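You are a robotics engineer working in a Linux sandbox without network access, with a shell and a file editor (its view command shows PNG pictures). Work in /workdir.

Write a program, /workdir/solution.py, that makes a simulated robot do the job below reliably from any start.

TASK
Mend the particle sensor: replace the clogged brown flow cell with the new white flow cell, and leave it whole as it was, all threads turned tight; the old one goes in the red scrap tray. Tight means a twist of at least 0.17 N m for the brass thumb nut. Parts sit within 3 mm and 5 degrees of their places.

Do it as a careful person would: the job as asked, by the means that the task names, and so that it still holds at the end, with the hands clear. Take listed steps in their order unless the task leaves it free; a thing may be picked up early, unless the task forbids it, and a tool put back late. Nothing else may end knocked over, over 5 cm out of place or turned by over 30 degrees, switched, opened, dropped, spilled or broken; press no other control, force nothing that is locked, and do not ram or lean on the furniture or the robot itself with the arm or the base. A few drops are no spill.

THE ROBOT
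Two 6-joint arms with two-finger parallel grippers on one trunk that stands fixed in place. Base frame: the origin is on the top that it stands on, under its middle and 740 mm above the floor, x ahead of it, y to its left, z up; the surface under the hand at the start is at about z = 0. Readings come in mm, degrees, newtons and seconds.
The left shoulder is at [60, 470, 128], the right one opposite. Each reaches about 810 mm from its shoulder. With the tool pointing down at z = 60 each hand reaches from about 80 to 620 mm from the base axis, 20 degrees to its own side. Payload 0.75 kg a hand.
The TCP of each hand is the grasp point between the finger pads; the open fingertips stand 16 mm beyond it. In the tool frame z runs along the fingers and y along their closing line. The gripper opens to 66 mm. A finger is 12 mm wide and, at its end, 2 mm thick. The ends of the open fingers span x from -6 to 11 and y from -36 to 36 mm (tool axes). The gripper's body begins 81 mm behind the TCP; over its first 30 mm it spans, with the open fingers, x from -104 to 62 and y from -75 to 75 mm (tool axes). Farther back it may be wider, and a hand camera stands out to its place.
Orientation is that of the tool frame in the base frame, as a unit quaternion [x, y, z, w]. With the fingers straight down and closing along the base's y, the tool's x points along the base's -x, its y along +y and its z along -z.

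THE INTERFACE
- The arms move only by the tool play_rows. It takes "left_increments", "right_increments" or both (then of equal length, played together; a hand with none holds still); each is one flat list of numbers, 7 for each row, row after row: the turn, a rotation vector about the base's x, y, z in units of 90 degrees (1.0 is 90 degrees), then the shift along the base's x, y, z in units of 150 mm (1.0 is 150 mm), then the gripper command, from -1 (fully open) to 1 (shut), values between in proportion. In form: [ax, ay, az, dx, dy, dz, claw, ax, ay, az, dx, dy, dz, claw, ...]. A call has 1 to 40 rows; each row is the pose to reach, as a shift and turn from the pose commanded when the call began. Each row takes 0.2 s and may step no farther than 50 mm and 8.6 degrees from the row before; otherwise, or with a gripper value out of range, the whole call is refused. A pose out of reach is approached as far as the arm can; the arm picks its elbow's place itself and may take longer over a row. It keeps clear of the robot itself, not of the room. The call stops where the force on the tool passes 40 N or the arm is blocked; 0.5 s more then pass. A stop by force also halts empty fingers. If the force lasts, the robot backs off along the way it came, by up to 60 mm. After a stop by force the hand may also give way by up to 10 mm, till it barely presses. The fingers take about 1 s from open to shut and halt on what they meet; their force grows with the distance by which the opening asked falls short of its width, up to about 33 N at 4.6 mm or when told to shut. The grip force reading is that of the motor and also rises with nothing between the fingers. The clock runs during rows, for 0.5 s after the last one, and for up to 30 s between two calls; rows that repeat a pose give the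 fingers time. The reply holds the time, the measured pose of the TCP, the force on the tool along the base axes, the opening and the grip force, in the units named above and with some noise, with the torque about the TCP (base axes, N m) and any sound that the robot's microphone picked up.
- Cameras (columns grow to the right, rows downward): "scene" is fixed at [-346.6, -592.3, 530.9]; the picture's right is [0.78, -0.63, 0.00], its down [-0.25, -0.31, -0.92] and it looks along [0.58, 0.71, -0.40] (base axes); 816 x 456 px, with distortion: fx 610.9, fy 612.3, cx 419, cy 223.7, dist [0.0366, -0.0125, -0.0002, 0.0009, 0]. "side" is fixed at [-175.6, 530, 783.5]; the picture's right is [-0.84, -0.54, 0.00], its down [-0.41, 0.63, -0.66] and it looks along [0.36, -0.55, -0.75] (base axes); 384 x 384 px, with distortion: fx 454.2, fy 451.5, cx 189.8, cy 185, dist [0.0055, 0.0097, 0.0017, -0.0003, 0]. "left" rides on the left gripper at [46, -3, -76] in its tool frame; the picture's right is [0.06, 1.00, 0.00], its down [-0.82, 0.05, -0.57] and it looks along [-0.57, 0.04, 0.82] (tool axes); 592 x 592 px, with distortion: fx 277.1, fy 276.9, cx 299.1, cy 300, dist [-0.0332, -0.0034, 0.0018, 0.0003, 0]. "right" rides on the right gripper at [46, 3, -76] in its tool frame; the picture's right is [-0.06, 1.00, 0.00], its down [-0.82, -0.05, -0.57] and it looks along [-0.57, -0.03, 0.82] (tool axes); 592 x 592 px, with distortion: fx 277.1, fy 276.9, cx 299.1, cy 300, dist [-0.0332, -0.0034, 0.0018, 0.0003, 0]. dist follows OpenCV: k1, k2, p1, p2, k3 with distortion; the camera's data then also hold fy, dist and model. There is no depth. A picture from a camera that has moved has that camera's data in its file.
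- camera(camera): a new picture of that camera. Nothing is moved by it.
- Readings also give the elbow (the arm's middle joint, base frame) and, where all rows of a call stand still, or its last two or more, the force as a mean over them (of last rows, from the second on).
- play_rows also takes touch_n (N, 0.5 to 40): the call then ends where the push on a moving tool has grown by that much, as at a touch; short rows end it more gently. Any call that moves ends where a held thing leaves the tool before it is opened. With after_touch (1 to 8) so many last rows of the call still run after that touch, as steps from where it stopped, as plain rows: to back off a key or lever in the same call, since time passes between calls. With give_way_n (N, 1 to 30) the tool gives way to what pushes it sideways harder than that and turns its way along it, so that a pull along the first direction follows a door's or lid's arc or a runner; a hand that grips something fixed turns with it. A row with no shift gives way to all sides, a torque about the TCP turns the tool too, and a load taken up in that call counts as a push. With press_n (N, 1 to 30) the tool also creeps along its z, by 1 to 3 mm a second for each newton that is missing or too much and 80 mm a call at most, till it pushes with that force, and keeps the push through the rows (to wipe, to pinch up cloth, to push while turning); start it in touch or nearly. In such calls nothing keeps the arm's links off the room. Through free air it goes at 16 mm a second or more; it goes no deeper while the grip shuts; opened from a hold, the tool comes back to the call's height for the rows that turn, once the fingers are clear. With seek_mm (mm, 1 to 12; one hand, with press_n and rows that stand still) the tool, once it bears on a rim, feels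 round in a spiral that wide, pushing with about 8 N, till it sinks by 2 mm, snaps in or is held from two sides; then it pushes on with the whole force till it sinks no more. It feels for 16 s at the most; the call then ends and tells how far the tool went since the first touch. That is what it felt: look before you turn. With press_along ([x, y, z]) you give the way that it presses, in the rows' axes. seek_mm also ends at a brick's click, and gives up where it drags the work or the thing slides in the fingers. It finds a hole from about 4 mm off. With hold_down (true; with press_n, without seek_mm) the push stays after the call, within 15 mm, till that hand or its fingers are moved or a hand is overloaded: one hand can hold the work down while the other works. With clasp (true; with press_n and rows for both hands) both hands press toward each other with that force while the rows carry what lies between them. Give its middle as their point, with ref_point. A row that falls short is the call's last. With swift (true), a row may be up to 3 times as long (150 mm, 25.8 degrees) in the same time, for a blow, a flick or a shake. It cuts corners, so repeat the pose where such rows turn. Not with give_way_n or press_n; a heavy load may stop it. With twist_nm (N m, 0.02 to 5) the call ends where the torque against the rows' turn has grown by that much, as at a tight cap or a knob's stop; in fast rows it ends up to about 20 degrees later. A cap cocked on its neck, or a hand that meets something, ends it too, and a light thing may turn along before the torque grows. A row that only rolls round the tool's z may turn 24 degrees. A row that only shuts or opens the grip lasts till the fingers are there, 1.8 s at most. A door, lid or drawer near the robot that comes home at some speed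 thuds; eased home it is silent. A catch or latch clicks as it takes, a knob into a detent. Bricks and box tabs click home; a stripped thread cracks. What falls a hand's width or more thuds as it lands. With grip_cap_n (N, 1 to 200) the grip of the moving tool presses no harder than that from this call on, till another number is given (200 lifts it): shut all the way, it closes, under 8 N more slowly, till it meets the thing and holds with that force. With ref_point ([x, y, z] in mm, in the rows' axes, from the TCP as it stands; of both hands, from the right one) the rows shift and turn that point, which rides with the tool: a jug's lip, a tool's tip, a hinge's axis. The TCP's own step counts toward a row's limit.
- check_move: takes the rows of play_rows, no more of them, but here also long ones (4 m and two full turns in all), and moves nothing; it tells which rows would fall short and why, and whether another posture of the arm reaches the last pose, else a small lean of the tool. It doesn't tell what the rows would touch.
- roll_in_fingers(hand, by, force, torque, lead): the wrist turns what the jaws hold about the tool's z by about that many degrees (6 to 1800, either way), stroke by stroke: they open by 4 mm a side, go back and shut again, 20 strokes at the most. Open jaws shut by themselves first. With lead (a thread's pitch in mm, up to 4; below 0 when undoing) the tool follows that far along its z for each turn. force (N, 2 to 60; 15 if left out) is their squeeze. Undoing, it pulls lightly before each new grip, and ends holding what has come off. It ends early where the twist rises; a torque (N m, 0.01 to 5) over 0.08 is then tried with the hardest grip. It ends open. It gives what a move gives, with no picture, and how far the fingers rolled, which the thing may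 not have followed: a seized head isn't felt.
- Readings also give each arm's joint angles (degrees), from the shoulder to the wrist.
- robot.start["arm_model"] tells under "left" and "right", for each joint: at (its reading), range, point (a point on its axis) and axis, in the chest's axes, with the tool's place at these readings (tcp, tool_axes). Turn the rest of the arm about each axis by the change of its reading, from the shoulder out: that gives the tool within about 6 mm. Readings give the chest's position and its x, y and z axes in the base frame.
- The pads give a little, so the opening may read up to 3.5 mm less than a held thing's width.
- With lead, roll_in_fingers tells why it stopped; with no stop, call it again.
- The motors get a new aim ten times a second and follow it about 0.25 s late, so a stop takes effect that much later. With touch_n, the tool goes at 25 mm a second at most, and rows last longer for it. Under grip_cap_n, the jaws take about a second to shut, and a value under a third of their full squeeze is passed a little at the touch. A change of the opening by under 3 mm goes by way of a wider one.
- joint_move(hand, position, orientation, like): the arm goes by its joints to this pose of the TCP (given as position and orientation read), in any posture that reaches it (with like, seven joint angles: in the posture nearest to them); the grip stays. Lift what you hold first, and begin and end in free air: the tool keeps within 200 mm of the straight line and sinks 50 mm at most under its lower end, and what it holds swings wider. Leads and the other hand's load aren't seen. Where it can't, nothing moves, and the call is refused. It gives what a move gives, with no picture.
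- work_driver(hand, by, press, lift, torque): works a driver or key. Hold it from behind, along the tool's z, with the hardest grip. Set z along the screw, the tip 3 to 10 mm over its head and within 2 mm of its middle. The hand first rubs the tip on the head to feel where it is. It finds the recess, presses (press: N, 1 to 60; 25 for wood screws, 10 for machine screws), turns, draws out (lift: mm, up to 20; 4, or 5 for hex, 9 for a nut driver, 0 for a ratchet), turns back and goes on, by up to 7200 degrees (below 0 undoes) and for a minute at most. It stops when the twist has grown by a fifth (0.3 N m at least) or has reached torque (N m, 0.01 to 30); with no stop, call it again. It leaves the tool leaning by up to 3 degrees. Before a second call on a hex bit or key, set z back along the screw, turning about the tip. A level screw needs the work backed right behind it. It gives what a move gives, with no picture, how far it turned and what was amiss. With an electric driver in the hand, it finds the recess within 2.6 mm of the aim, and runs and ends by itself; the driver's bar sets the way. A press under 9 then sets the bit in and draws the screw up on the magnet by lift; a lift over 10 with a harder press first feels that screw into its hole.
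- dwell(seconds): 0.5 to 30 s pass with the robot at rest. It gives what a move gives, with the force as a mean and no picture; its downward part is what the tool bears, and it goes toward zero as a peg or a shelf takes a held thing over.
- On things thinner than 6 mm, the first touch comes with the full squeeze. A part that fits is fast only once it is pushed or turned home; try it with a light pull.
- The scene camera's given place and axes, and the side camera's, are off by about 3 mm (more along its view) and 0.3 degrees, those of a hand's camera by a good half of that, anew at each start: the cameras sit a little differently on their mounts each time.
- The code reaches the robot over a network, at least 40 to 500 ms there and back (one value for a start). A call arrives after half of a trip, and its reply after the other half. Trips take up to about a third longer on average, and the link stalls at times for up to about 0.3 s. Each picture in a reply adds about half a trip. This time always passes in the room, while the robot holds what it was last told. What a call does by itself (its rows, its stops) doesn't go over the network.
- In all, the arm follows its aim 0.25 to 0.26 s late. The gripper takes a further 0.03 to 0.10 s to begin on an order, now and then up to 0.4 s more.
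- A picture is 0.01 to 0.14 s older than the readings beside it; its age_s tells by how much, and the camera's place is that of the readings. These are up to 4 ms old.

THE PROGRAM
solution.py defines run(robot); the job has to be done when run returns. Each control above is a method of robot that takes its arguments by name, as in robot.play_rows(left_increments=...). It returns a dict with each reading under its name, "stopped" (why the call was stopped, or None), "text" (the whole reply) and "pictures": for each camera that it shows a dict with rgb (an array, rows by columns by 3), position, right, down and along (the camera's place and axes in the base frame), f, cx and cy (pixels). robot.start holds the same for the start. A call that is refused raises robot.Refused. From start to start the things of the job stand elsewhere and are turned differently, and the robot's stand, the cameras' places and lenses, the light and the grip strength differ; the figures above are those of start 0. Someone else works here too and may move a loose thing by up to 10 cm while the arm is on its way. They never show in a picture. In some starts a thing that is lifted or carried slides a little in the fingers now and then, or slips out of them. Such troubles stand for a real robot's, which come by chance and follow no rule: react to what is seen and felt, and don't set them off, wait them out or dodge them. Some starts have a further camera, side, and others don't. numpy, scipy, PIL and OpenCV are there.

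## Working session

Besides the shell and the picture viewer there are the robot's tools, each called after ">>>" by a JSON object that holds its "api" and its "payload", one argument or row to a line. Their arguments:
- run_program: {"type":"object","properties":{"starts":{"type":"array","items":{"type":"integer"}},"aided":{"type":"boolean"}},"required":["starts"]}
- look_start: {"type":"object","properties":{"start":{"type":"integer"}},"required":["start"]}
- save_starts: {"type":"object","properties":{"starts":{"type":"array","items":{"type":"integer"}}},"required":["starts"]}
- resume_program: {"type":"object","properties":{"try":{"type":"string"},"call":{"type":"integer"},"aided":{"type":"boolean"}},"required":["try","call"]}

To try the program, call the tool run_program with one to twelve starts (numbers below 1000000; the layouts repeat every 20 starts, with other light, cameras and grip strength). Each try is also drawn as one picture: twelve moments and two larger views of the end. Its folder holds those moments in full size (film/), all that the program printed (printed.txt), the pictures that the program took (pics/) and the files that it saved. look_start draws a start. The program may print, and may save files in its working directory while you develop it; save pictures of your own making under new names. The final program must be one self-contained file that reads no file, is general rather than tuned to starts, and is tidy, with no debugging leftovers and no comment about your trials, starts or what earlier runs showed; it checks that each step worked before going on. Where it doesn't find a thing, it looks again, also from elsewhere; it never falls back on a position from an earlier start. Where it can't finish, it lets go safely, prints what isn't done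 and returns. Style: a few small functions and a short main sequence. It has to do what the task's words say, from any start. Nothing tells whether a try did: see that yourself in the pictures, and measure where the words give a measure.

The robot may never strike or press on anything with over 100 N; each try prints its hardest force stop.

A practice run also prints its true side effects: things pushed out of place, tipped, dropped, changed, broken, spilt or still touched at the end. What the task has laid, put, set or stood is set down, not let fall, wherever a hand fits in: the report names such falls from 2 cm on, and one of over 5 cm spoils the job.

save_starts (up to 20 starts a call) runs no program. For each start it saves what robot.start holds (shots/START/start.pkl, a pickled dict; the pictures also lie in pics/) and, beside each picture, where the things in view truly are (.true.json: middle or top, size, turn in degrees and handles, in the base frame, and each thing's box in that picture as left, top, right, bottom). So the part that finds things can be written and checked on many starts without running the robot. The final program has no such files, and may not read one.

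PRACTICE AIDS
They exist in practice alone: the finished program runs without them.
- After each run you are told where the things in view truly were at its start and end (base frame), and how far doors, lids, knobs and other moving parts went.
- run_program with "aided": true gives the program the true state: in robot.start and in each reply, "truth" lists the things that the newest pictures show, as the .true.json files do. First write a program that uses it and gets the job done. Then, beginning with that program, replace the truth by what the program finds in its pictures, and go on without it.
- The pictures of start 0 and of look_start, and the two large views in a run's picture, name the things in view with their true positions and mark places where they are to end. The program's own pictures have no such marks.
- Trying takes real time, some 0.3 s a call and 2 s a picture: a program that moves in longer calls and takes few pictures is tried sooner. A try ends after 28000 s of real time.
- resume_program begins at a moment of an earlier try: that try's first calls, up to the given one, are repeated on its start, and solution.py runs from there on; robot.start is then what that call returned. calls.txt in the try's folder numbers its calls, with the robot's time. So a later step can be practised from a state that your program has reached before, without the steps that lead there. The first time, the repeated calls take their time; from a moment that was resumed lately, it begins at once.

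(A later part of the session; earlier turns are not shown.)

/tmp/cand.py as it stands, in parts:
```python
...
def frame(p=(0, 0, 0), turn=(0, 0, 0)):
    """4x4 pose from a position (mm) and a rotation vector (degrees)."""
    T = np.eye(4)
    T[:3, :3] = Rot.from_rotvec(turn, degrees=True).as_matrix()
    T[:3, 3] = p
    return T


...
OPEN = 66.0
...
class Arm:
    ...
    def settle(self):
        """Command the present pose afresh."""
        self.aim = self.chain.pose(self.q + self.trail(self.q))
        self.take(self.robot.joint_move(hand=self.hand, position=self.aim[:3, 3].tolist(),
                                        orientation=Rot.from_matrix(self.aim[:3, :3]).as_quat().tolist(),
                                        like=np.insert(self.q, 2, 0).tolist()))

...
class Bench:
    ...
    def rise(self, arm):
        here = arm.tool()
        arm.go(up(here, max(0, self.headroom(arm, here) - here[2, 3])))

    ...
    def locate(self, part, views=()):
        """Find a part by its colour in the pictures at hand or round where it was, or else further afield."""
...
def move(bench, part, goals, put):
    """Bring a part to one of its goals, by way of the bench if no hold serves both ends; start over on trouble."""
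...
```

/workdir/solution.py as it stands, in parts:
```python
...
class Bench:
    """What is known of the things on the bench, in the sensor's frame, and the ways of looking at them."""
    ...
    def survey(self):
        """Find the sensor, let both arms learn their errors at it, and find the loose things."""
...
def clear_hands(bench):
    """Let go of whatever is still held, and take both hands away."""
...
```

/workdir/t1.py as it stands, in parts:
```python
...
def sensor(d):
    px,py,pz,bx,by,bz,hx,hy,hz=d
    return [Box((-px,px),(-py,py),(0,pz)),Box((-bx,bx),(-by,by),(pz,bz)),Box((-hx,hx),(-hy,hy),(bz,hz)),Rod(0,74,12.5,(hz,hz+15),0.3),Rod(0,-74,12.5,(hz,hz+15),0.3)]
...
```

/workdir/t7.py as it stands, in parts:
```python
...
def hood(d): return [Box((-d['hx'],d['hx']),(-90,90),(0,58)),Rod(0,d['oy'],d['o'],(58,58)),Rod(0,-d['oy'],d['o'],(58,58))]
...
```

>>> {"api": "run_program", "payload": {
  "starts": [65]
}}

```text
start 65: the program ran to its end; ended at 1114 s after 521 calls; force stops 0; side effects: none; picture: runs/033_start65/film.png
truly, at the start (base frame, mm): white flow cell middle [224.0, -309.0, 31.0], turned 141.0 degrees; blue sensor hood middle [245.0, -100.0, 59.0], turned -90.0 degrees; brass thumb nut middle [245.0, -26.0, 95.0], turned -90.0 degrees; brass thumb nut middle [245.0, -174.0, 95.0], turned -90.0 degrees; scrap top [131.0, 192.0, 4.0], turned -52.0 degrees; sensor leaflet middle [558.0, -178.0, 133.0], turned -87.0 degrees; sealed swab carton middle [605.0, 350.0, 28.0], turned -85.0 degrees
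truly, at the end (base frame, mm): white flow cell middle [245.0, -100.0, 49.0], turned -90.0 degrees; red keeper bar middle [245.0, -100.0, 73.0], turned -90.0 degrees; blue sensor hood middle [246.0, -99.0, 59.0], turned -90.0 degrees; brass thumb nut middle [245.0, -26.0, 95.0], turned 34.0 degrees; brass thumb nut middle [245.0, -174.0, 95.0], turned 58.0 degrees; clogged brown flow cell middle [128.0, 179.0, 35.0], turned -80.0 degrees; scrap top [131.0, 192.0, 4.0], turned -52.0 degrees; red scrap tray middle [131.0, 192.0, 14.0], turned -52.0 degrees; sensor leaflet middle [558.0, -178.0, 133.0], turned -87.0 degrees
The sensor is mended.
```

```bash
cd /workdir && cat runs/032_start65/printed.txt; echo; wc -l runs/032_start65/calls.txt; tail -60 runs/032_start65/calls.txt | cut -c1-200; cat resume.json | head -30; cat e2.py; cat build.py
```

```text
the hood slipped from the fingers; trying again
no hand gets at the hood; trying again
no hand gets at the hood; trying again
no hand gets at the hood; trying again
no hand gets at the hood; trying again
no hand gets at the hood; trying again
no hand gets at the hood; trying again
no hand gets at the hood; trying again
no hand gets at the hood; trying again
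no hand gets at the hood; trying again
Stopped: the hood couldn't be moved. Not done: take off the hood, take off the keeper bar, scrap the brown flow cell, put in the white flow cell, put in the keeper bar, put in the hood, tighten the thumb nut, tighten the thumb nut

369 runs/032_start65/calls.txt
310 910.0 s camera
311 912.8 s joint_move
312 914.0 s play_rows
313 915.9 s play_rows
314 922.1 s play_rows
315 931.0 s play_rows
316 934.9 s play_rows
317 935.2 s camera
318 942.4 s play_rows
319 942.7 s camera
320 949.8 s play_rows
321 950.1 s camera
322 951.9 s play_rows
323 960.9 s play_rows
324 964.7 s play_rows
325 965.1 s camera
326 972.2 s play_rows
327 972.6 s camera
328 979.7 s play_rows
329 980.1 s camera
330 987.2 s joint_move
331 988.5 s play_rows
332 990.3 s play_rows
333 996.5 s play_rows
334 1005.5 s play_rows
335 1009.3 s play_rows
336 1009.7 s camera
337 1016.8 s play_rows
338 1017.1 s camera
339 1024.2 s play_rows
340 1024.6 s camera
341 1026.3 s play_rows
342 1035.3 s play_rows
343 1039.2 s play_rows
344 1039.5 s camera
345 1046.6 s play_rows
346 1047.0 s camera
347 1054.1 s play_rows
348 1054.4 s camera
349 1062.1 s joint_move
350 1063.3 s play_rows
351 1065.2 s play_rows
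352 1071.2 s play_rows
353 1080.2 s play_rows
354 1084.1 s play_rows
355 1084.4 s camera
356 1091.5 s play_rows
357 1091.9 s camera
358 1099.0 s play_rows
359 1099.4 s camera
360 1101.1 s play_rows
361 1110.1 s play_rows
362 1114.0 s play_rows
363 1114.3 s camera
364 1121.4 s play_rows
365 1121.7 s camera
366 1128.9 s play_rows
367 1129.2 s camera
368 1132.9 s play_rows
369 1138.6 s play_rows
{"run":"026_start19","start":19,"call":166,"code":"e2.py"}
def experiment(r,b):
    b.sensor.colour=None
    for a in b.arms: a.busy=False; a.settle()
    arm=b.arms[1]; arm.busy=True; arm.opening=OPEN
    b.hood.pose=frame((-143,-102.2,0))
    b.rise(arm)
    b.locate(b.hood)
    move(b,b.hood,standing_spots,set_down)
"""python3 build.py [dev] : joins the modules into solution.py"""
import re,sys
body=[]
TITLES=dict(vis='Poses, shapes, and fitting them to pictures',kin='Kinematics',arm='Steering an arm',things='The things, and finding them by colour',job='The job')
for m in TITLES:
    body.append(f'# ---- {TITLES[m]} ----\n\n'+re.sub(r'^(from|import) .*\n','',open(f'/workdir/{m}.py').read(),flags=re.M).strip('\n'))
head=open('/workdir/head.txt').read()
s=head+'\n\n'+'\n\n\n'.join(body)+'\n'
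if len(sys.argv)>1: s+='\n'+open('/workdir/trace.txt').read()
open('/workdir/solution.py','w').write(s)
compile(s,'solution.py','exec'); print(len(s.split('\n')),'lines')
```

View /workdir/runs/032_start65/film.png

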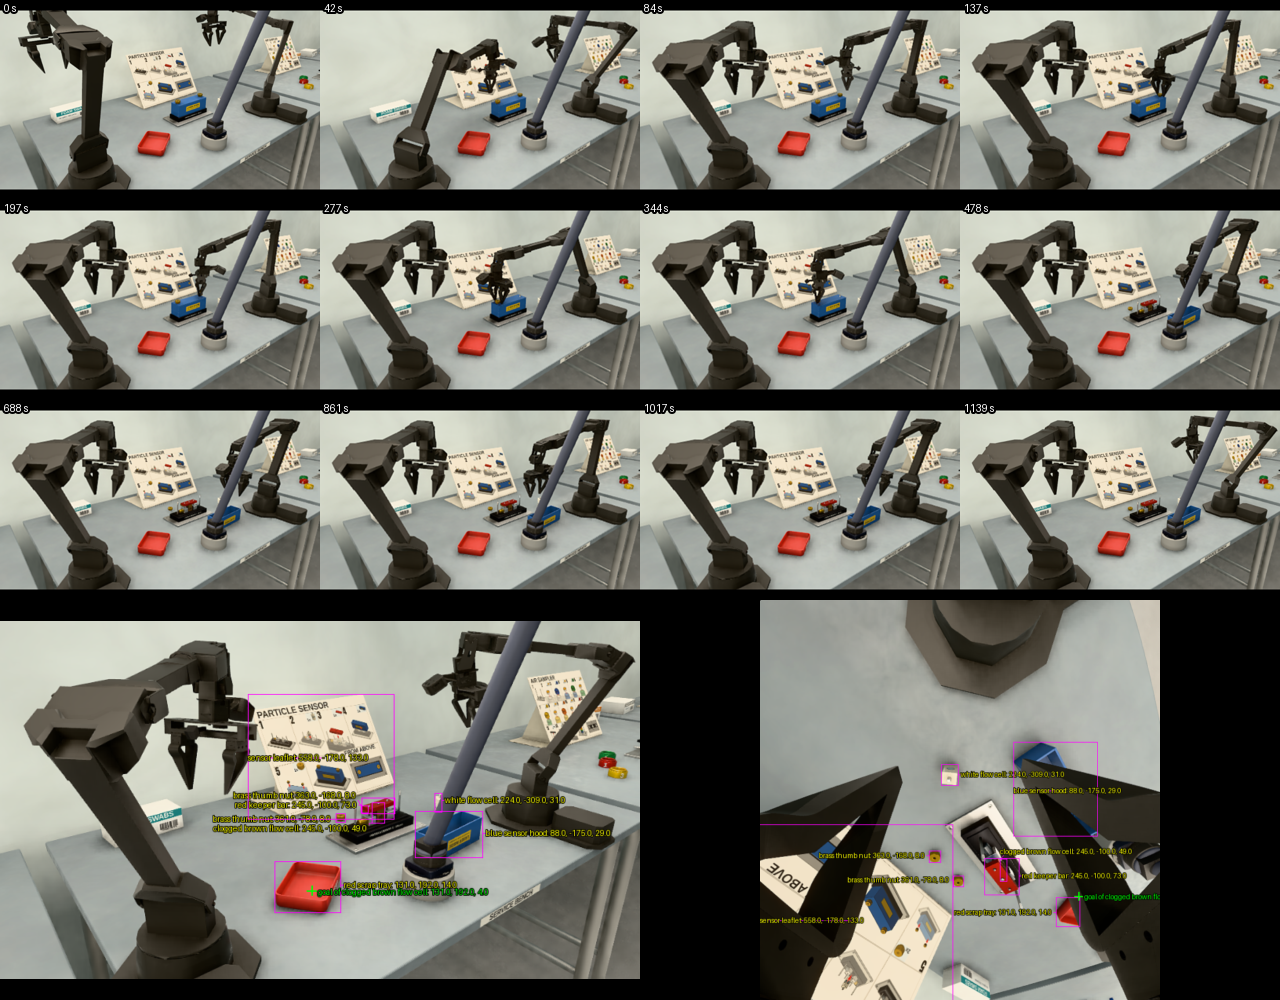

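```bash
cd /workdir && diff solution.py old/b032/solution.py | head; cat trace.txt; ls runs/032_start65 | head -20; ls runs | tail -5; sed -n 150,215p runs/032_start65/calls.txt | tr '\n' ';'
```

```text
873c873
<         turns = [(0, 90, 0), (0, -90, 0), (90, 0, 0), (-90, 0, 0)] + [(180, 0, 0)] * bool(self.twins)
---
>         turns = [(0, 90, 0), (0, -90, 0), (90, 0, 0), (-90, 0, 0)] + [(180, 0, 0)] * self.round
945c945
<         return [(23 if cost and abs(T[2, 1]) < 0.5 else cost, T) for cost, T in super().rests()]
---
>         return [(cost + 14 * abs(T[2, 0]), T) for cost, T in super().rests()]
# ---- development tracing ----
import sys, time, pickle, traceback, functools
np.set_printoptions(precision=1, suppress=True, linewidth=250)
class _D: troubles=0; tr=[]; depth=0; n=0; clock=0; bench=None; truth={}; S=None
class _Robot:
    def __init__(s,r): s.r=r; s.start=r.start; s.Refused=r.Refused
    def __getattr__(s,k):
        f=getattr(s.r,k)
        def g(**a):
            r=f(**a); _D.n+=1; _D.clock=r.get('clock',_D.clock); _D.last=r
            if _D.clock>2400 or _D.troubles>5: raise KeyboardInterrupt('dev clock cap')
            if 'truth' in r and k=='camera': _D.tr.append((_D.n,r['truth']))
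            if r.get('heard') or r.get('stopped'): _log('!!',r.get('heard',''),(r.get('stopped') or '')[:110])
            for l in r.get('text','').split('\n'):
                if 'out of reach' in l or 'short' in l: _log('!!',l[:200])
            return r
        return g
def _log(*a): print(f'{_D.n:4d} {_D.clock:5.0f} '+' '*_D.depth+' '.join(_f(x) for x in a),file=_D.out)
def _f(x):
    if isinstance(x,np.ndarray): return (str(gap_between(x,np.eye(4))) if x.shape==(4,4) and x[2,2]>0 else f'tool{x[:3,3]}y{heading(x):.0f}' if x.shape==(4,4) else str(x) if x.size<22 else '..').replace('  ',' ').replace('  ',' ').replace('[ ','[')
    if isinstance(x,Arm): return x.hand[0].upper()
    if isinstance(x,Thing): return x.name.split()[0]
    if isinstance(x,(float,np.floating)): return f'{x:.2f}'
    if isinstance(x,tuple): return '('+' '.join(_f(y) for y in x)+')'
    if isinstance(x,(Bench,View,list)): return ''
    return getattr(x,'__name__',str(x))
def _true(part):
    out=[]
    for t in _D.last.get('truth',[]):
        if part.name in t['name'] and 'centre' in t and _D.S is not None: out.append(f"T{(np.array(t['centre'][:2])-_D.S).tolist()}z{t['foot_top_z'][0]}y{t['yaw']+90}t{t['tilt']}".replace('.0',''))
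    return ' '.join(out)
def _wrap(owner,name,before=None,after=None):
    f=owner[name] if isinstance(owner,dict) else getattr(owner,name)
    @functools.wraps(f)
    def g(*a,**k):
        if before: _log(name,*before(*a,**k)); _D.depth+=1
        try: r=f(*a,**k)
        except Trouble as e:
            if not hasattr(e,'told'): e.told=1; _D.troubles+=1+2*('to be seen' in str(e)); _log('TROUBLE in',name,str(e))
            raise
        except Exception as e:
            if not hasattr(e,'told'): e.told=1; _log('TROUBLE in',name,'BUG',repr(e)); traceback.print_exc(file=_D.out)
            raise
        finally:
            if before: _D.depth-=1
        if after: _log(name+':',*after(r,*a,**k))
        return r
    owner.__setitem__(name,g) if isinstance(owner,dict) else setattr(owner,name,g)
_G=globals(); _F=lambda a:(np.array(a.reply[a.hand+'_ft_force']),)
_args=lambda *a,**k:a
for _n in ('set_down','scrap','insert','fasten','unscrew','screw_on','free_hands','let_go','square_up'): _wrap(_G,_n,_args)
def _checkpoint(bench,part,*a):
    _D.move+=1; _D.troubles=0
    pickle.dump((_D.n,_D.S,_state(bench)),open(f'state{_D.n}.pkl','wb')); return (part,*a,'cpu',time.process_time())
def _state(b):
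    return ([{k:v for k,v in a.__dict__.items() if k not in('robot','reply','chain','part')} for a in b.arms],[t.pose for t in b.things])
_wrap(_G,'move',_checkpoint)
_wrap(_G,'plan',after=lambda r,*a,**k:(r and (r[0],r[1],f'lean{np.degrees(np.arccos(-r[1][2,2])):.0f}',r[2]),))
_wrap(_G,'lower',after=lambda r,a,*x,**k:(r,a.tool()@a.part.held,*_F(a),_true(a.part)))
_wrap(_G,'comes_off',after=lambda r,a:(r,a.tool(),*_F(a)))
_wrap(_G,'tighten',after=lambda r,a,i:(r,i,a.wound(),twist(a)))
_wrap(_G,'holding',after=lambda r,a:(r,a.gap,a.width))
_wrap(_G,'regrip',after=lambda r,a,n,t,w:(float(t),a.tool(),a.gap))
_wrap(Arm,'seek',after=lambda r,a:(a.tool()@a.part.held,*_F(a),_true(a.part)))
_wrap(Arm,'draw',after=lambda r,a,mm:(a.tool(),*_F(a)))
_wrap(Arm,'go',after=lambda r,a,T,*x,**k:(a,T,'off',gap_between(a.tool(),T),k.get('within') or ''))
_wrap(Arm,'sighted',after=lambda r,a,v,T,c:(a,T,_D.share))
_wrap(Bench,'spot_sensor',after=lambda r,b,a,v:(r,a.errors[15:]))
_wrap(Bench,'calibrate',after=lambda r,b,a:(a.errors,))
_wrap(Bench,'examine',lambda b,p,x:(p,x),after=lambda r,b,p,x:(r,p,p.pose if p.pose is not None else '',np.array(_D.joint)*100,_true(p)))
_wrap(Bench,'find_tray',after=lambda r,b,v:(b.tray.pose,_true(b.tray)))
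_fj=fit_jointly; _D.joint=[0]; _D.jn=-1
def fit_jointly(*a,**k):
    r=_fj(*a,**k)
    if _D.jn!=_D.n or np.mean(r[1][-3:])>np.mean(_D.joint): _D.joint=r[1][-3:]; _D.jn=_D.n
    return r
_wrap(Bench,'check',after=lambda r,b,a,p,**k:(r,p,p.pose,_D.share,_true(p)))
_wrap(Bench,'regard',after=lambda r,b,a:(gap_between(a.part.held@a.hold,np.eye(4)),a.part.pose,np.array(_D.shares[-4:])*100,a.gap,_true(a.part)))
_wrap(Bench,'pinpoint',after=lambda r,b,a,p:(p.pose,_D.share,a.gap,_true(p)))
_wrap(_G,'start_thread',after=lambda r,*a:(r,))
_wrap(Bench,'survey',after=lambda r,b:(b.leaflet.pose,b.tray.pose,b.new.pose))
_wrap(Bench,'locate',lambda b,p,*a:(p,))
_fit=fit_pose; _D.shares=[]
def fit_pose(*a,**k):
    r=_fit(*a,**k); _D.share=r[1]; _D.shares.append(r[1]); return r
_look=Arm.look
def _lk(a):
    v=_look(a); _D.views.append((_D.n,a.hand,v.q,v.T.copy(),a.eye(),a.gap)); return v
Arm.look=_lk; _D.views=[]
_run=run
_D.move=-1
_wrap(Bench,'passable',after=lambda r,b,a,stops:(r,len(stops)))
_follow=Arm.follow; _D.fol=[]
def _fw(a,path,free=True,**k):
    q0,lag,aim=a.q.copy(),a.lag.copy(),a.aim.copy(); r=_follow(a,path,free,**k)
    _D.fol.append((_D.n,a.hand,q0,np.array(path),free,k,lag,aim,a.aim.copy(),a.q.copy(),r,a.reply[a.hand+'_ft_force'])); return r
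Arm.follow=_fw
def _resume(robot):
    import json
    cfg=json.load(open('/workdir/resume.json')); r=_Robot(robot); now=r.start
    r.start=pickle.load(open(f"/workdir/runs/{cfg['run']}/start.pkl",'rb'))
    b=Bench(r); _D.n,_D.S,(arms,poses)=pickle.load(open(f"/workdir/runs/{cfg['run']}/state{cfg['call']}.pkl",'rb'))
    b.things+=[Thing("arm",ARM_FOOT),Thing("arm",ARM_FOOT),Thing("mast",MAST)]; b.sensor.shape=OPENED
    for a,d in zip(b.arms,arms): a.__dict__.update(d); a.take(now) if 'left_joint angles' in now else None
    for t,p in zip(b.things,poses): t.pose=p
    _D.move=cfg.get('move',0)-1; exec(open('/workdir/'+cfg['code']).read(),_G); experiment(r,b)
def run(robot):
    import os,json
    _D.out=open('log.txt','w',1); _log('cwd',os.getcwd()); _D.last=robot.start; pickle.dump(robot.start,open('start.pkl','wb'))
    for t in robot.start.get('truth',[]):
        if 'hood' in t['name']: _D.S=np.array(t['centre'][:2])
    try: _run(_Robot(robot)) if robot.start.get('clock',0)<1 else _resume(robot)
    except BaseException: traceback.print_exc(file=_D.out); raise
    finally: _log('END cpu',time.process_time()); pickle.dump(_D.views,open('looks.pkl','wb')); pickle.dump(_D.fol,open('fol.pkl','wb')); pickle.dump((_D.S,_D.tr),open('truth.pkl','wb'))
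calls.txt
film
film.png
pics
printed.txt
solution.py
032_start72
032_start73
032_start74
032_start75
033_start65
150 375.6 s play_rows;151 378.1 s play_rows;152 378.4 s camera;153 381.2 s play_rows;154 382.9 s play_rows;155 384.6 s play_rows;156 386.2 s play_rows;157 387.9 s play_rows;158 389.6 s play_rows;159 391.2 s play_rows;160 392.9 s play_rows;161 394.1 s play_rows;162 395.6 s play_rows;163 398.0 s play_rows;164 398.4 s camera;165 400.1 s joint_move;166 401.8 s play_rows;167 404.2 s play_rows;168 409.7 s play_rows;169 411.6 s play_rows;170 411.9 s camera;171 414.3 s play_rows;172 414.6 s camera;173 417.4 s play_rows;174 419.4 s play_rows;175 421.0 s play_rows;176 422.7 s play_rows;177 424.4 s play_rows;178 424.7 s camera;179 427.4 s play_rows;180 429.6 s play_rows;181 430.6 s joint_move;182 431.7 s joint_move;183 433.1 s play_rows;184 435.0 s play_rows;185 436.9 s play_rows;186 442.5 s play_rows;187 442.8 s camera;188 449.9 s play_rows;189 450.3 s camera;190 456.0 s play_rows;191 456.3 s camera;192 458.1 s play_rows;193 467.1 s play_rows;194 470.9 s play_rows;195 471.3 s camera;196 478.4 s play_rows;197 478.8 s camera;198 485.9 s play_rows;199 486.2 s camera;200 494.0 s play_rows;201 503.0 s play_rows;202 506.9 s play_rows;203 507.2 s camera;204 514.3 s play_rows;205 514.7 s camera;206 521.8 s play_rows;207 522.1 s camera;208 523.8 s play_rows;209 532.8 s play_rows;210 536.7 s play_rows;211 537.0 s camera;212 544.1 s play_rows;213 544.5 s camera;214 551.6 s play_rows;215 552.0 s camera;
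```

```bash
cd /workdir && python3 build.py dev && cat >> solution.py <<'EOF'
def _only_survey(robot):
    b=Bench(robot); b.survey(); pickle.dump((0,_D.S,_state(b)),open('state0.pkl','wb')); clear_hands(b)
_run=_only_survey
EOF
```

```text
1789 lines
```

>>> {"api": "run_program", "payload": {
  "starts": [65],
  "aided": true
}}

```text
start 65: the program ran to its end; ended at 127 s after 49 calls; force stops 0; side effects: none; picture: runs/034_start65/film.png
truly, at the start (base frame, mm): white flow cell middle [224.0, -309.0, 31.0], turned 141.0 degrees; blue sensor hood middle [245.0, -100.0, 59.0], turned -90.0 degrees; brass thumb nut middle [245.0, -26.0, 95.0], turned -90.0 degrees; brass thumb nut middle [245.0, -174.0, 95.0], turned -90.0 degrees; scrap top [131.0, 192.0, 4.0], turned -52.0 degrees; sensor leaflet middle [558.0, -178.0, 133.0], turned -87.0 degrees; sealed swab carton middle [605.0, 350.0, 28.0], turned -85.0 degrees
truly, at the end (base frame, mm): white flow cell middle [224.0, -309.0, 31.0], turned 141.0 degrees; blue sensor hood middle [245.0, -100.0, 59.0], turned -90.0 degrees; brass thumb nut middle [245.0, -26.0, 95.0], turned -90.0 degrees; brass thumb nut middle [245.0, -174.0, 95.0], turned -90.0 degrees; scrap top [131.0, 192.0, 4.0], turned -52.0 degrees; red scrap tray middle [131.0, 192.0, 14.0], turned -52.0 degrees; sensor leaflet middle [558.0, -178.0, 133.0], turned -87.0 degrees
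```

```bash
cd /workdir && ls runs/034_start65 && cat > resume.json <<'EOF'
{"run":"034_start65","start":65,"call":0,"code":"e2.py"}
EOF
cat > e2.py <<'EOF'
def experiment(r,b):
    b.sensor.colour=None
    for a in b.arms: a.busy=False; a.settle()
    arm=b.arms[1]; arm.busy=True; arm.opening=OPEN
    b.nuts[0].pose=frame((118,-68,0)); b.nuts[1].pose=frame((116,22,0))
    b.hood.pose=frame((-140,-75,0))
    b.rise(arm)
    for n in b.nuts: b.locate(n)
    b.locate(b.hood)
    steps = [(part, standing_spots, set_down) for part in (b.hood, b.bar)]
    steps += [(b.old, in_tray, scrap)]
    steps += [(part, at_seat, insert) for part in (b.new, b.bar, b.hood)]
    steps += [(nut, at_seat, fasten) for nut in b.nuts]
    for s in steps: move(b,*s)
    clear_hands(b); print('done')
EOF
python3 build.py dev
```

```text
calls.txt
film
film.png
fol.pkl
log.txt
looks.pkl
pics
printed.txt
solution.py
start.pkl
state0.pkl
truth.pkl
1789 lines
```

>>> {"api": "resume_program", "payload": {
  "try": "032_start65",
  "call": 185,
  "aided": true
}}

```text
start 65: the program ran to its end; ended at 1510 s after 474 calls; force stops 0; side effects: none; picture: runs/035_start65/film.png
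truly, at the start (base frame, mm): white flow cell middle [224.0, -309.0, 31.0], turned 141.0 degrees; blue sensor hood middle [245.0, -100.0, 59.0], turned -90.0 degrees; brass thumb nut middle [245.0, -26.0, 95.0], turned -90.0 degrees; brass thumb nut middle [245.0, -174.0, 95.0], turned -90.0 degrees; scrap top [131.0, 192.0, 4.0], turned -52.0 degrees; sensor leaflet middle [558.0, -178.0, 133.0], turned -87.0 degrees; sealed swab carton middle [605.0, 350.0, 28.0], turned -85.0 degrees
truly, at the end (base frame, mm): white flow cell middle [245.0, -100.0, 49.0], turned -90.0 degrees; blue sensor hood middle [246.0, -100.0, 59.0], turned -90.0 degrees; brass thumb nut middle [245.0, -26.0, 95.0], turned -164.0 degrees; brass thumb nut middle [245.0, -174.0, 95.0], turned 26.0 degrees; clogged brown flow cell middle [127.0, 179.0, 35.0], turned -81.0 degrees; scrap top [131.0, 192.0, 4.0], turned -52.0 degrees; red scrap tray middle [131.0, 192.0, 14.0], turned -52.0 degrees; sensor leaflet middle [558.0, -178.0, 133.0], turned -87.0 degrees
done
```

```bash
cd /workdir && grep -E "TROUBLE|plan|examine:|move|tighten|!!" runs/035_start65/log.txt | cut -c1-220
```

```text
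  18   487  examine: True thumb [117.8 -69.7 -1. -0. -0. -2.8] [90.3 90.6 92. ] T[116, 22]z0y-81t0 T[118, -68]z0y-74t0
  34   548  examine: False thumb [116. 22. 0. 0. 0. 0.] [60.1 56.3 44.4] T[116, 22]z0y-81t0 T[118, -68]z0y-74t0
  42   580  examine: True thumb [116. 21.4 -1. 0. -0. -4.2] [89.1 77.8 94.7] T[116, 22]z0y-81t0 T[118, -68]z0y-74t0
  58   639  examine: True hood tool[-157. -74.4 58.2]y4 [100. 88.7 100. ] T[-157, -75]z0y4t180
  58   639 move hood standing_spots set_down cpu 9.86
  58   639  plan: None
  58   639  plan: (R [0. -0. 9. 0. -0. -90.] lean180 tool[-121.7 -0.2 58. ]y1)
  84   693  plan: None
  84   693  plan: (R [0. -65. 9. -35.2 35.2 84.9] lean135 [-163.7 -120.3 90. -90. -1.1 1.1])
 116   767  plan: (L tool[-0. -65. 49.]y-90 lean45 [51.8 259.3 0. -0. -0. -178.6])
 152   845 move keeper standing_spots set_down cpu 25.11
 152   845  plan: (R tool[0. 0. 19.5]y90 lean0 [-121.7 -0.2 0.  0.  0.  1.4])
 182   904 move brown in_tray scrap cpu 26.80
 182   904  plan: (L tool[0. 0. 50.]y-90 lean20 [-110.7 286.9 4.  0.  0. 10. ])
 203   948   plan: (L tool[0. 0. 50.]y-90 lean20 [-115.1 280.2 4.  0.  0. 35. ])
 215   968 move white at_seat insert cpu 28.69
 215   968  plan: (R tool[0. 0. 50.]y-90 lean0 [0. 0. 18. 0. 0. 180.])
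 251  1039 move keeper at_seat insert cpu 30.90
 251  1039  plan: (R tool[0. 0. 19.5]y90 lean0 [0. 0. 68. 0. 0. 0.])
 282  1092 move hood at_seat insert cpu 33.08
 282  1092  plan: (L tool[0. 0. 47.]y-90 lean20 [0. 0. 30. 0. 0. 0.])
 315  1161 move thumb at_seat fasten cpu 35.01
 315  1161  plan: (R tool[0. 0. 20.5]y-0 lean0 [0. -74. 88. 0. 0. 45.])
 387  1326    !!  stopped in row 25 (right hand): the torque grew by the amount asked; the commanded pose is now the measured on
 390  1329    tighten: 0.36 0.02 51.78 0.38
 393  1333 move thumb at_seat fasten cpu 37.37
 393  1333  plan: (R tool[0. 0. 20.5]y180 lean0 [0. 74. 88. -0. -0. -135.])
 466  1495    !!  stopped in row 27 (right hand): the torque grew by the amount asked; the commanded pose is now the measured on
 469  1498    tighten: 0.33 0.04 69.00 0.40
```

View /workdir/runs/035_start65/film.png

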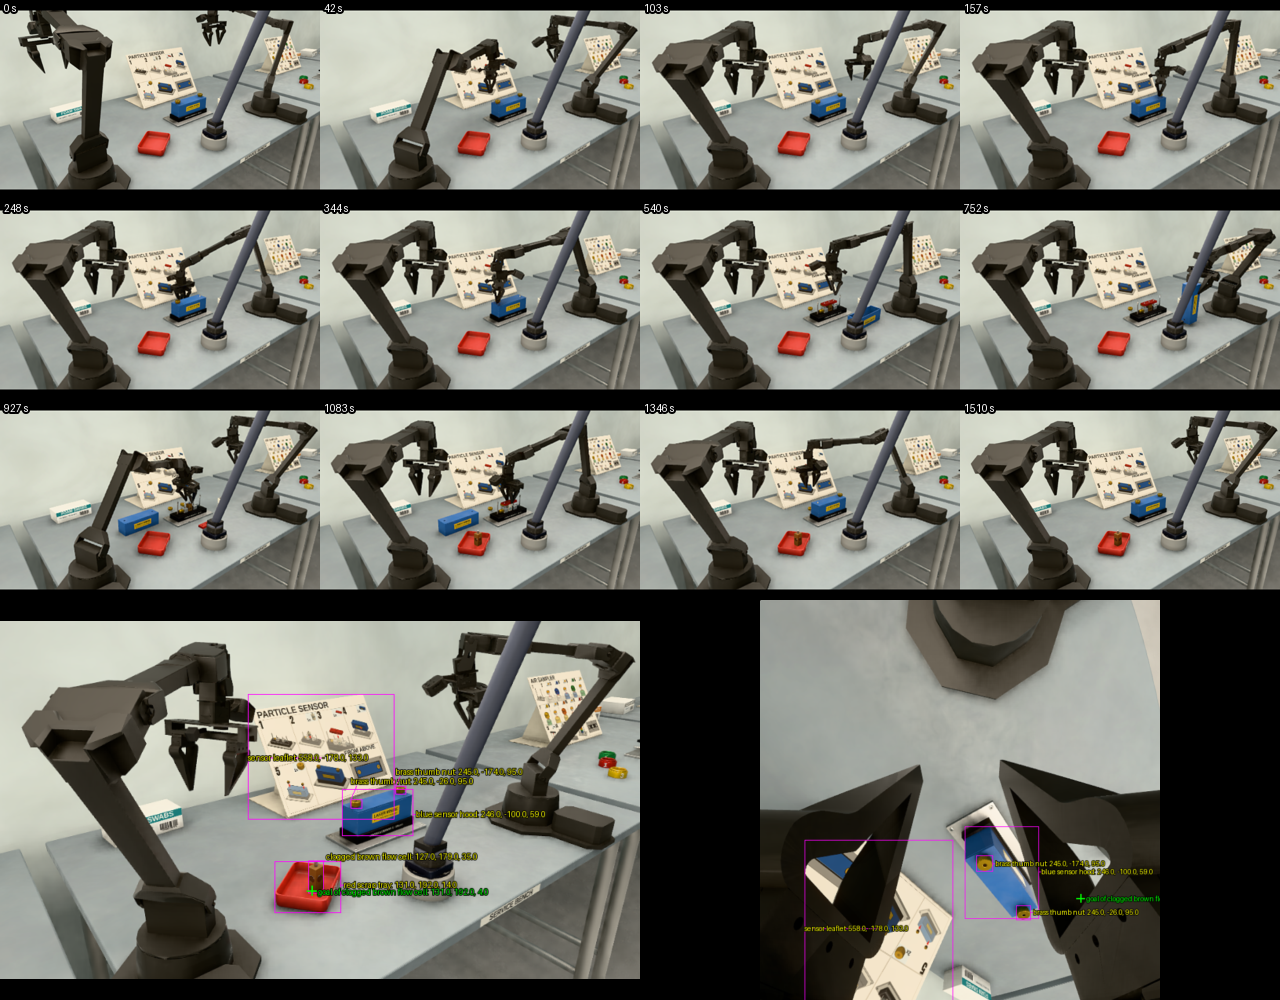

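```bash
cd /workdir && python3 build.py && cmp solution.py /tmp/cand.py; grep -nE "truth|open\(|pickle|resume" solution.py; mkdir -p old/b036 && cp solution.py head.txt vis.py kin.py arm.py things.py job.py old/b036/
```

```text
1674 lines
```

>>> {"api": "run_program", "payload": {
  "starts": [76,77,78,79,80,81,82,83,84,85,86,87]
}}

```text
start 76: the program ran to its end; ended at 1149 s after 545 calls; force stops 0; side effects: none; picture: runs/036_start76/film.png
truly, at the start (base frame, mm): white flow cell middle [100.0, -244.0, 31.0], turned 147.0 degrees; blue sensor hood middle [145.0, -50.0, 59.0], turned -90.0 degrees; brass thumb nut middle [145.0, 24.0, 95.0], turned -90.0 degrees; brass thumb nut middle [145.0, -124.0, 95.0], turned -90.0 degrees; scrap top [135.0, 277.0, 4.0], turned -125.0 degrees; sensor leaflet middle [427.0, -113.0, 133.0], turned -75.0 degrees; red scrap tray middle [135.0, 277.0, 14.0], turned -125.0 degrees
truly, at the end (base frame, mm): white flow cell middle [145.0, -50.0, 49.0], turned 90.0 degrees; blue sensor hood middle [145.0, -49.0, 59.0], turned -90.0 degrees; brass thumb nut middle [145.0, 24.0, 95.0], turned 30.0 degrees; brass thumb nut middle [145.0, -124.0, 95.0], turned 61.0 degrees; clogged brown flow cell middle [133.0, 286.0, 35.0], turned -66.0 degrees; scrap top [136.0, 277.0, 4.0], turned -125.0 degrees; red scrap tray middle [136.0, 277.0, 14.0], turned -125.0 degrees; sensor leaflet middle [427.0, -113.0, 133.0], turned -75.0 degrees; sealed swab carton middle [505.0, 400.0, 28.0], turned -85.0 degrees
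the keeper bar slipped from the fingers; trying again
The sensor is mended.

start 77: the program ran to its end; ended at 913 s after 507 calls; force stops 0; side effects: none; picture: runs/036_start77/film.png
truly, at the start (base frame, mm): white flow cell middle [145.0, -165.0, 31.0], turned -134.0 degrees; blue sensor hood middle [195.0, 0.0, 59.0], turned -90.0 degrees; brass thumb nut middle [195.0, 74.0, 95.0], turned -90.0 degrees; brass thumb nut middle [195.0, -74.0, 95.0], turned -90.0 degrees; scrap top [132.0, 202.0, 4.0], turned -74.0 degrees; sensor leaflet middle [425.0, -59.0, 133.0], turned -83.0 degrees; red scrap tray middle [132.0, 202.0, 14.0], turned -74.0 degrees; sealed swab carton middle [555.0, 450.0, 28.0], turned -85.0 degrees
truly, at the end (base frame, mm): white flow cell middle [195.0, 0.0, 49.0], turned -90.0 degrees; blue sensor hood middle [195.0, -1.0, 59.0], turned -90.0 degrees; brass thumb nut middle [195.0, 74.0, 95.0], turned 15.0 degrees; brass thumb nut middle [195.0, -74.0, 95.0], turned 17.0 degrees; clogged brown flow cell middle [123.0, 203.0, 35.0], turned -70.0 degrees; scrap top [132.0, 202.0, 4.0], turned -74.0 degrees; red scrap tray middle [132.0, 202.0, 14.0], turned -74.0 degrees; sensor leaflet middle [425.0, -59.0, 133.0], turned -83.0 degrees
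The sensor is mended.

start 78: the program ran to its end; ended at 945 s after 496 calls; force stops 0; side effects: none; picture: runs/036_start78/film.png
truly, at the start (base frame, mm): white flow cell middle [171.0, -116.0, 31.0], turned -87.0 degrees; blue sensor hood middle [295.0, -100.0, 59.0], turned -90.0 degrees; brass thumb nut middle [295.0, -26.0, 95.0], turned -90.0 degrees; brass thumb nut middle [295.0, -174.0, 95.0], turned -90.0 degrees; scrap top [285.0, 224.0, 4.0], turned -70.0 degrees; sensor leaflet middle [540.0, 19.0, 133.0], turned -99.0 degrees; red scrap tray middle [285.0, 224.0, 14.0], turned -70.0 degrees
truly, at the end (base frame, mm): white flow cell middle [295.0, -100.0, 49.0], turned -90.0 degrees; blue sensor hood middle [296.0, -100.0, 59.0], turned -90.0 degrees; brass thumb nut middle [295.0, -26.0, 95.0], turned 15.0 degrees; brass thumb nut middle [295.0, -174.0, 95.0], turned 18.0 degrees; clogged brown flow cell middle [287.0, 209.0, 35.0], turned -70.0 degrees; scrap top [285.0, 224.0, 4.0], turned -70.0 degrees; red scrap tray middle [285.0, 224.0, 14.0], turned -70.0 degrees
The sensor is mended.

start 79: the program ran to its end; ended at 1010 s after 527 calls; force stops 0; side effects: none; picture: runs/036_start79/film.png
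truly, at the start (base frame, mm): white flow cell middle [297.0, -97.0, 31.0], turned -100.0 degrees; blue sensor hood middle [195.0, -100.0, 59.0], turned -90.0 degrees; brass thumb nut middle [195.0, -26.0, 95.0], turned -90.0 degrees; brass thumb nut middle [195.0, -174.0, 95.0], turned -90.0 degrees; scrap top [252.0, 243.0, 4.0], turned -55.0 degrees; sensor leaflet middle [522.0, -175.0, 133.0], turned -93.0 degrees; red scrap tray middle [252.0, 243.0, 14.0], turned -55.0 degrees; sealed swab carton middle [555.0, 350.0, 28.0], turned -85.0 degrees
truly, at the end (base frame, mm): white flow cell middle [195.0, -100.0, 49.0], turned -90.0 degrees; blue sensor hood middle [196.0, -99.0, 59.0], turned -90.0 degrees; brass thumb nut middle [195.0, -26.0, 95.0], turned -50.0 degrees; brass thumb nut middle [195.0, -174.0, 95.0], turned 37.0 degrees; clogged brown flow cell middle [255.0, 230.0, 35.0], turned -55.0 degrees; scrap top [252.0, 243.0, 4.0], turned -55.0 degrees; red scrap tray middle [252.0, 243.0, 14.0], turned -55.0 degrees; sensor leaflet middle [522.0, -175.0, 133.0], turned -93.0 degrees
The sensor is mended.

start 80: the program ran to its end; ended at 1028 s after 495 calls; force stops 0; side effects: none; picture: runs/036_start80/film.png
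truly, at the start (base frame, mm): white flow cell middle [189.0, -207.0, 31.0], turned 20.0 degrees; blue sensor hood middle [195.0, 0.0, 59.0], turned -90.0 degrees; brass thumb nut middle [195.0, 74.0, 95.0], turned -90.0 degrees; brass thumb nut middle [195.0, -74.0, 95.0], turned -90.0 degrees; scrap top [139.0, 231.0, 4.0], turned -64.0 degrees; sensor leaflet middle [392.0, -135.0, 133.0], turned -92.0 degrees; red scrap tray middle [139.0, 231.0, 14.0], turned -64.0 degrees
truly, at the end (base frame, mm): white flow cell middle [195.0, 0.0, 49.0], turned 90.0 degrees; blue sensor hood middle [195.0, 1.0, 59.0], turned -90.0 degrees; brass thumb nut middle [195.0, 74.0, 95.0], turned -4.0 degrees; brass thumb nut middle [195.0, -74.0, 95.0], turned 12.0 degrees; clogged brown flow cell middle [133.0, 234.0, 35.0], turned -70.0 degrees; scrap top [139.0, 231.0, 4.0], turned -64.0 degrees; red scrap tray middle [139.0, 231.0, 14.0], turned -64.0 degrees; sensor leaflet middle [392.0, -135.0, 133.0], turned -92.0 degrees; sealed swab carton middle [555.0, 450.0, 28.0], turned -85.0 degrees
The sensor is mended.

start 81: the program ran to its end; ended at 1087 s after 553 calls; force stops 0; side effects: none; picture: runs/036_start81/film.png
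truly, at the start (base frame, mm): white flow cell middle [152.0, -310.0, 31.0], turned -152.0 degrees; blue sensor hood middle [195.0, -100.0, 59.0], turned -90.0 degrees; brass thumb nut middle [195.0, -26.0, 95.0], turned -90.0 degrees; brass thumb nut middle [195.0, -174.0, 95.0], turned -90.0 degrees; scrap top [246.0, 187.0, 4.0], turned -86.0 degrees; sealed swab carton middle [555.0, 350.0, 28.0], turned -85.0 degrees; sensor leaflet middle [450.0, -147.0, 133.0], turned -83.0 degrees; red scrap tray middle [246.0, 187.0, 14.0], turned -86.0 degrees; sealed gasket carton middle [545.0, 790.0, 30.0], turned -96.0 degrees
truly, at the end (base frame, mm): white flow cell middle [195.0, -100.0, 49.0], turned -90.0 degrees; blue sensor hood middle [196.0, -99.0, 59.0], turned -90.0 degrees; brass thumb nut middle [195.0, -26.0, 95.0], turned 143.0 degrees; brass thumb nut middle [195.0, -174.0, 95.0], turned 33.0 degrees; clogged brown flow cell middle [247.0, 189.0, 35.0], turned -55.0 degrees; scrap top [246.0, 187.0, 4.0], turned -86.0 degrees; red scrap tray middle [246.0, 187.0, 14.0], turned -86.0 degrees; sensor leaflet middle [450.0, -147.0, 133.0], turned -83.0 degrees; sealed swab carton middle [555.0, 350.0, 28.0], turned -85.0 degrees
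The sensor is mended.

start 82: the program ran to its end; ended at 1012 s after 515 calls; force stops 0; side effects: none; picture: runs/036_start82/film.png
truly, at the start (base frame, mm): white flow cell middle [237.0, -207.0, 31.0], turned 85.0 degrees; blue sensor hood middle [245.0, -50.0, 59.0], turned -90.0 degrees; brass thumb nut middle [245.0, 24.0, 95.0], turned -90.0 degrees; brass thumb nut middle [245.0, -124.0, 95.0], turned -90.0 degrees; scrap top [126.0, 197.0, 4.0], turned -65.0 degrees; sensor leaflet middle [490.0, -4.0, 133.0], turned -92.0 degrees; red scrap tray middle [126.0, 197.0, 14.0], turned -65.0 degrees
truly, at the end (base frame, mm): white flow cell middle [245.0, -50.0, 49.0], turned 90.0 degrees; blue sensor hood middle [246.0, -49.0, 59.0], turned -90.0 degrees; brass thumb nut middle [245.0, 24.0, 95.0], turned 20.0 degrees; brass thumb nut middle [245.0, -124.0, 95.0], turned -29.0 degrees; clogged brown flow cell middle [129.0, 187.0, 35.0], turned -65.0 degrees; scrap top [126.0, 197.0, 4.0], turned -65.0 degrees; red scrap tray middle [126.0, 197.0, 14.0], turned -65.0 degrees
The sensor is mended.

start 83: the program ran to its end; ended at 1032 s after 510 calls; force stops 0; side effects: none; picture: runs/036_start83/film.png
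truly, at the start (base frame, mm): white flow cell middle [99.0, -118.0, 31.0], turned 162.0 degrees; blue sensor hood middle [295.0, -100.0, 59.0], turned -90.0 degrees; brass thumb nut middle [295.0, -26.0, 95.0], turned -90.0 degrees; brass thumb nut middle [295.0, -174.0, 95.0], turned -90.0 degrees; scrap top [312.0, 148.0, 4.0], turned -78.0 degrees; red scrap tray middle [312.0, 148.0, 14.0], turned -78.0 degrees; sensor leaflet middle [528.0, -118.0, 133.0], turned -94.0 degrees
truly, at the end (base frame, mm): white flow cell middle [295.0, -100.0, 49.0], turned 90.0 degrees; blue sensor hood middle [295.0, -101.0, 59.0], turned -90.0 degrees; brass thumb nut middle [295.0, -26.0, 95.0], turned 86.0 degrees; brass thumb nut middle [295.0, -174.0, 95.0], turned 22.0 degrees; clogged brown flow cell middle [307.0, 139.0, 35.0], turned -50.0 degrees; scrap top [312.0, 148.0, 4.0], turned -78.0 degrees; red scrap tray middle [312.0, 148.0, 14.0], turned -78.0 degrees
The sensor is mended.

start 84: the program ran to its end; ended at 1114 s after 529 calls; force stops 0; side effects: none; picture: runs/036_start84/film.png
truly, at the start (base frame, mm): white flow cell middle [38.0, -251.0, 31.0], turned 166.0 degrees; blue sensor hood middle [145.0, -50.0, 59.0], turned -90.0 degrees; brass thumb nut middle [145.0, 24.0, 95.0], turned -90.0 degrees; brass thumb nut middle [145.0, -124.0, 95.0], turned -90.0 degrees; scrap top [112.0, 286.0, 4.0], turned -70.0 degrees; sensor leaflet middle [394.0, -177.0, 133.0], turned -80.0 degrees; red scrap tray middle [112.0, 286.0, 14.0], turned -70.0 degrees
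truly, at the end (base frame, mm): white flow cell middle [145.0, -50.0, 49.0], turned 90.0 degrees; blue sensor hood middle [146.0, -50.0, 59.0], turned -90.0 degrees; brass thumb nut middle [145.0, 24.0, 95.0], turned -4.0 degrees; brass thumb nut middle [145.0, -124.0, 95.0], turned -74.0 degrees; clogged brown flow cell middle [105.0, 287.0, 35.0], turned -70.0 degrees; scrap top [112.0, 286.0, 4.0], turned -70.0 degrees; red scrap tray middle [112.0, 286.0, 14.0], turned -70.0 degrees; sensor leaflet middle [394.0, -177.0, 133.0], turned -80.0 degrees; sealed swab carton middle [505.0, 400.0, 28.0], turned -85.0 degrees
The sensor is mended.

start 85: the program ran to its end; ended at 1199 s after 567 calls; force stops 0; side effects: none; picture: runs/036_start85/film.png
truly, at the start (base frame, mm): white flow cell middle [224.0, -309.0, 31.0], turned 141.0 degrees; blue sensor hood middle [245.0, -100.0, 59.0], turned -90.0 degrees; brass thumb nut middle [245.0, -26.0, 95.0], turned -90.0 degrees; brass thumb nut middle [245.0, -174.0, 95.0], turned -90.0 degrees; scrap top [131.0, 192.0, 4.0], turned -52.0 degrees; red scrap tray middle [131.0, 192.0, 14.0], turned -52.0 degrees; sensor leaflet middle [558.0, -178.0, 133.0], turned -87.0 degrees
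truly, at the end (base frame, mm): white flow cell middle [245.0, -100.0, 49.0], turned -90.0 degrees; red keeper bar middle [245.0, -100.0, 73.0], turned -90.0 degrees; blue sensor hood middle [245.0, -99.0, 59.0], turned -90.0 degrees; brass thumb nut middle [245.0, -26.0, 95.0], turned -148.0 degrees; brass thumb nut middle [245.0, -174.0, 95.0], turned 26.0 degrees; clogged brown flow cell middle [134.0, 178.0, 35.0], turned -55.0 degrees; scrap top [131.0, 192.0, 4.0], turned -52.0 degrees; red scrap tray middle [131.0, 192.0, 14.0], turned -52.0 degrees; sensor leaflet middle [558.0, -178.0, 133.0], turned -87.0 degrees
the keeper bar slipped from the fingers; trying again
The sensor is mended.

start 86: the program ran to its end; ended at 912 s after 500 calls; force stops 0; side effects: none; picture: runs/036_start86/film.png
truly, at the start (base frame, mm): white flow cell middle [82.0, -194.0, 31.0], turned -38.0 degrees; blue sensor hood middle [145.0, 0.0, 59.0], turned -90.0 degrees; brass thumb nut middle [145.0, 74.0, 95.0], turned -90.0 degrees; brass thumb nut middle [145.0, -74.0, 95.0], turned -90.0 degrees; scrap top [46.0, 259.0, 4.0], turned -116.0 degrees; sensor leaflet middle [354.0, -87.0, 133.0], turned -97.0 degrees; red scrap tray middle [46.0, 259.0, 14.0], turned -116.0 degrees; sealed swab carton middle [505.0, 450.0, 28.0], turned -85.0 degrees
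truly, at the end (base frame, mm): white flow cell middle [145.0, 0.0, 49.0], turned -90.0 degrees; blue sensor hood middle [145.0, 0.0, 59.0], turned -90.0 degrees; brass thumb nut middle [145.0, 74.0, 95.0], turned 10.0 degrees; brass thumb nut middle [145.0, -74.0, 95.0], turned 15.0 degrees; clogged brown flow cell middle [43.0, 263.0, 35.0], turned -95.0 degrees; scrap top [46.0, 258.0, 4.0], turned -116.0 degrees; red scrap tray middle [46.0, 258.0, 14.0], turned -116.0 degrees; sensor leaflet middle [354.0, -87.0, 133.0], turned -97.0 degrees; sealed swab carton middle [505.0, 450.0, 28.0], turned -85.0 degrees
The sensor is mended.

start 87: the program ran to its end; ended at 1149 s after 526 calls; force stops 0; side effects: none; picture: runs/036_start87/film.png
truly, at the start (base frame, mm): white flow cell middle [174.0, -282.0, 31.0], turned 31.0 degrees; blue sensor hood middle [245.0, 50.0, 59.0], turned -90.0 degrees; brass thumb nut middle [245.0, 124.0, 95.0], turned -90.0 degrees; brass thumb nut middle [245.0, -24.0, 95.0], turned -90.0 degrees; scrap top [253.0, 314.0, 4.0], turned -113.0 degrees; sensor leaflet middle [507.0, 63.0, 133.0], turned -80.0 degrees; red scrap tray middle [253.0, 314.0, 14.0], turned -113.0 degrees; sealed swab carton middle [605.0, 500.0, 28.0], turned -85.0 degrees
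truly, at the end (base frame, mm): white flow cell middle [245.0, 50.0, 49.0], turned 90.0 degrees; blue sensor hood middle [245.0, 49.0, 59.0], turned -90.0 degrees; brass thumb nut middle [245.0, 124.0, 95.0], turned 29.0 degrees; brass thumb nut middle [245.0, -24.0, 95.0], turned 24.0 degrees; scrap top [253.0, 314.0, 4.0], turned -113.0 degrees; red scrap tray middle [253.0, 314.0, 14.0], turned -113.0 degrees
The sensor is mended.
```

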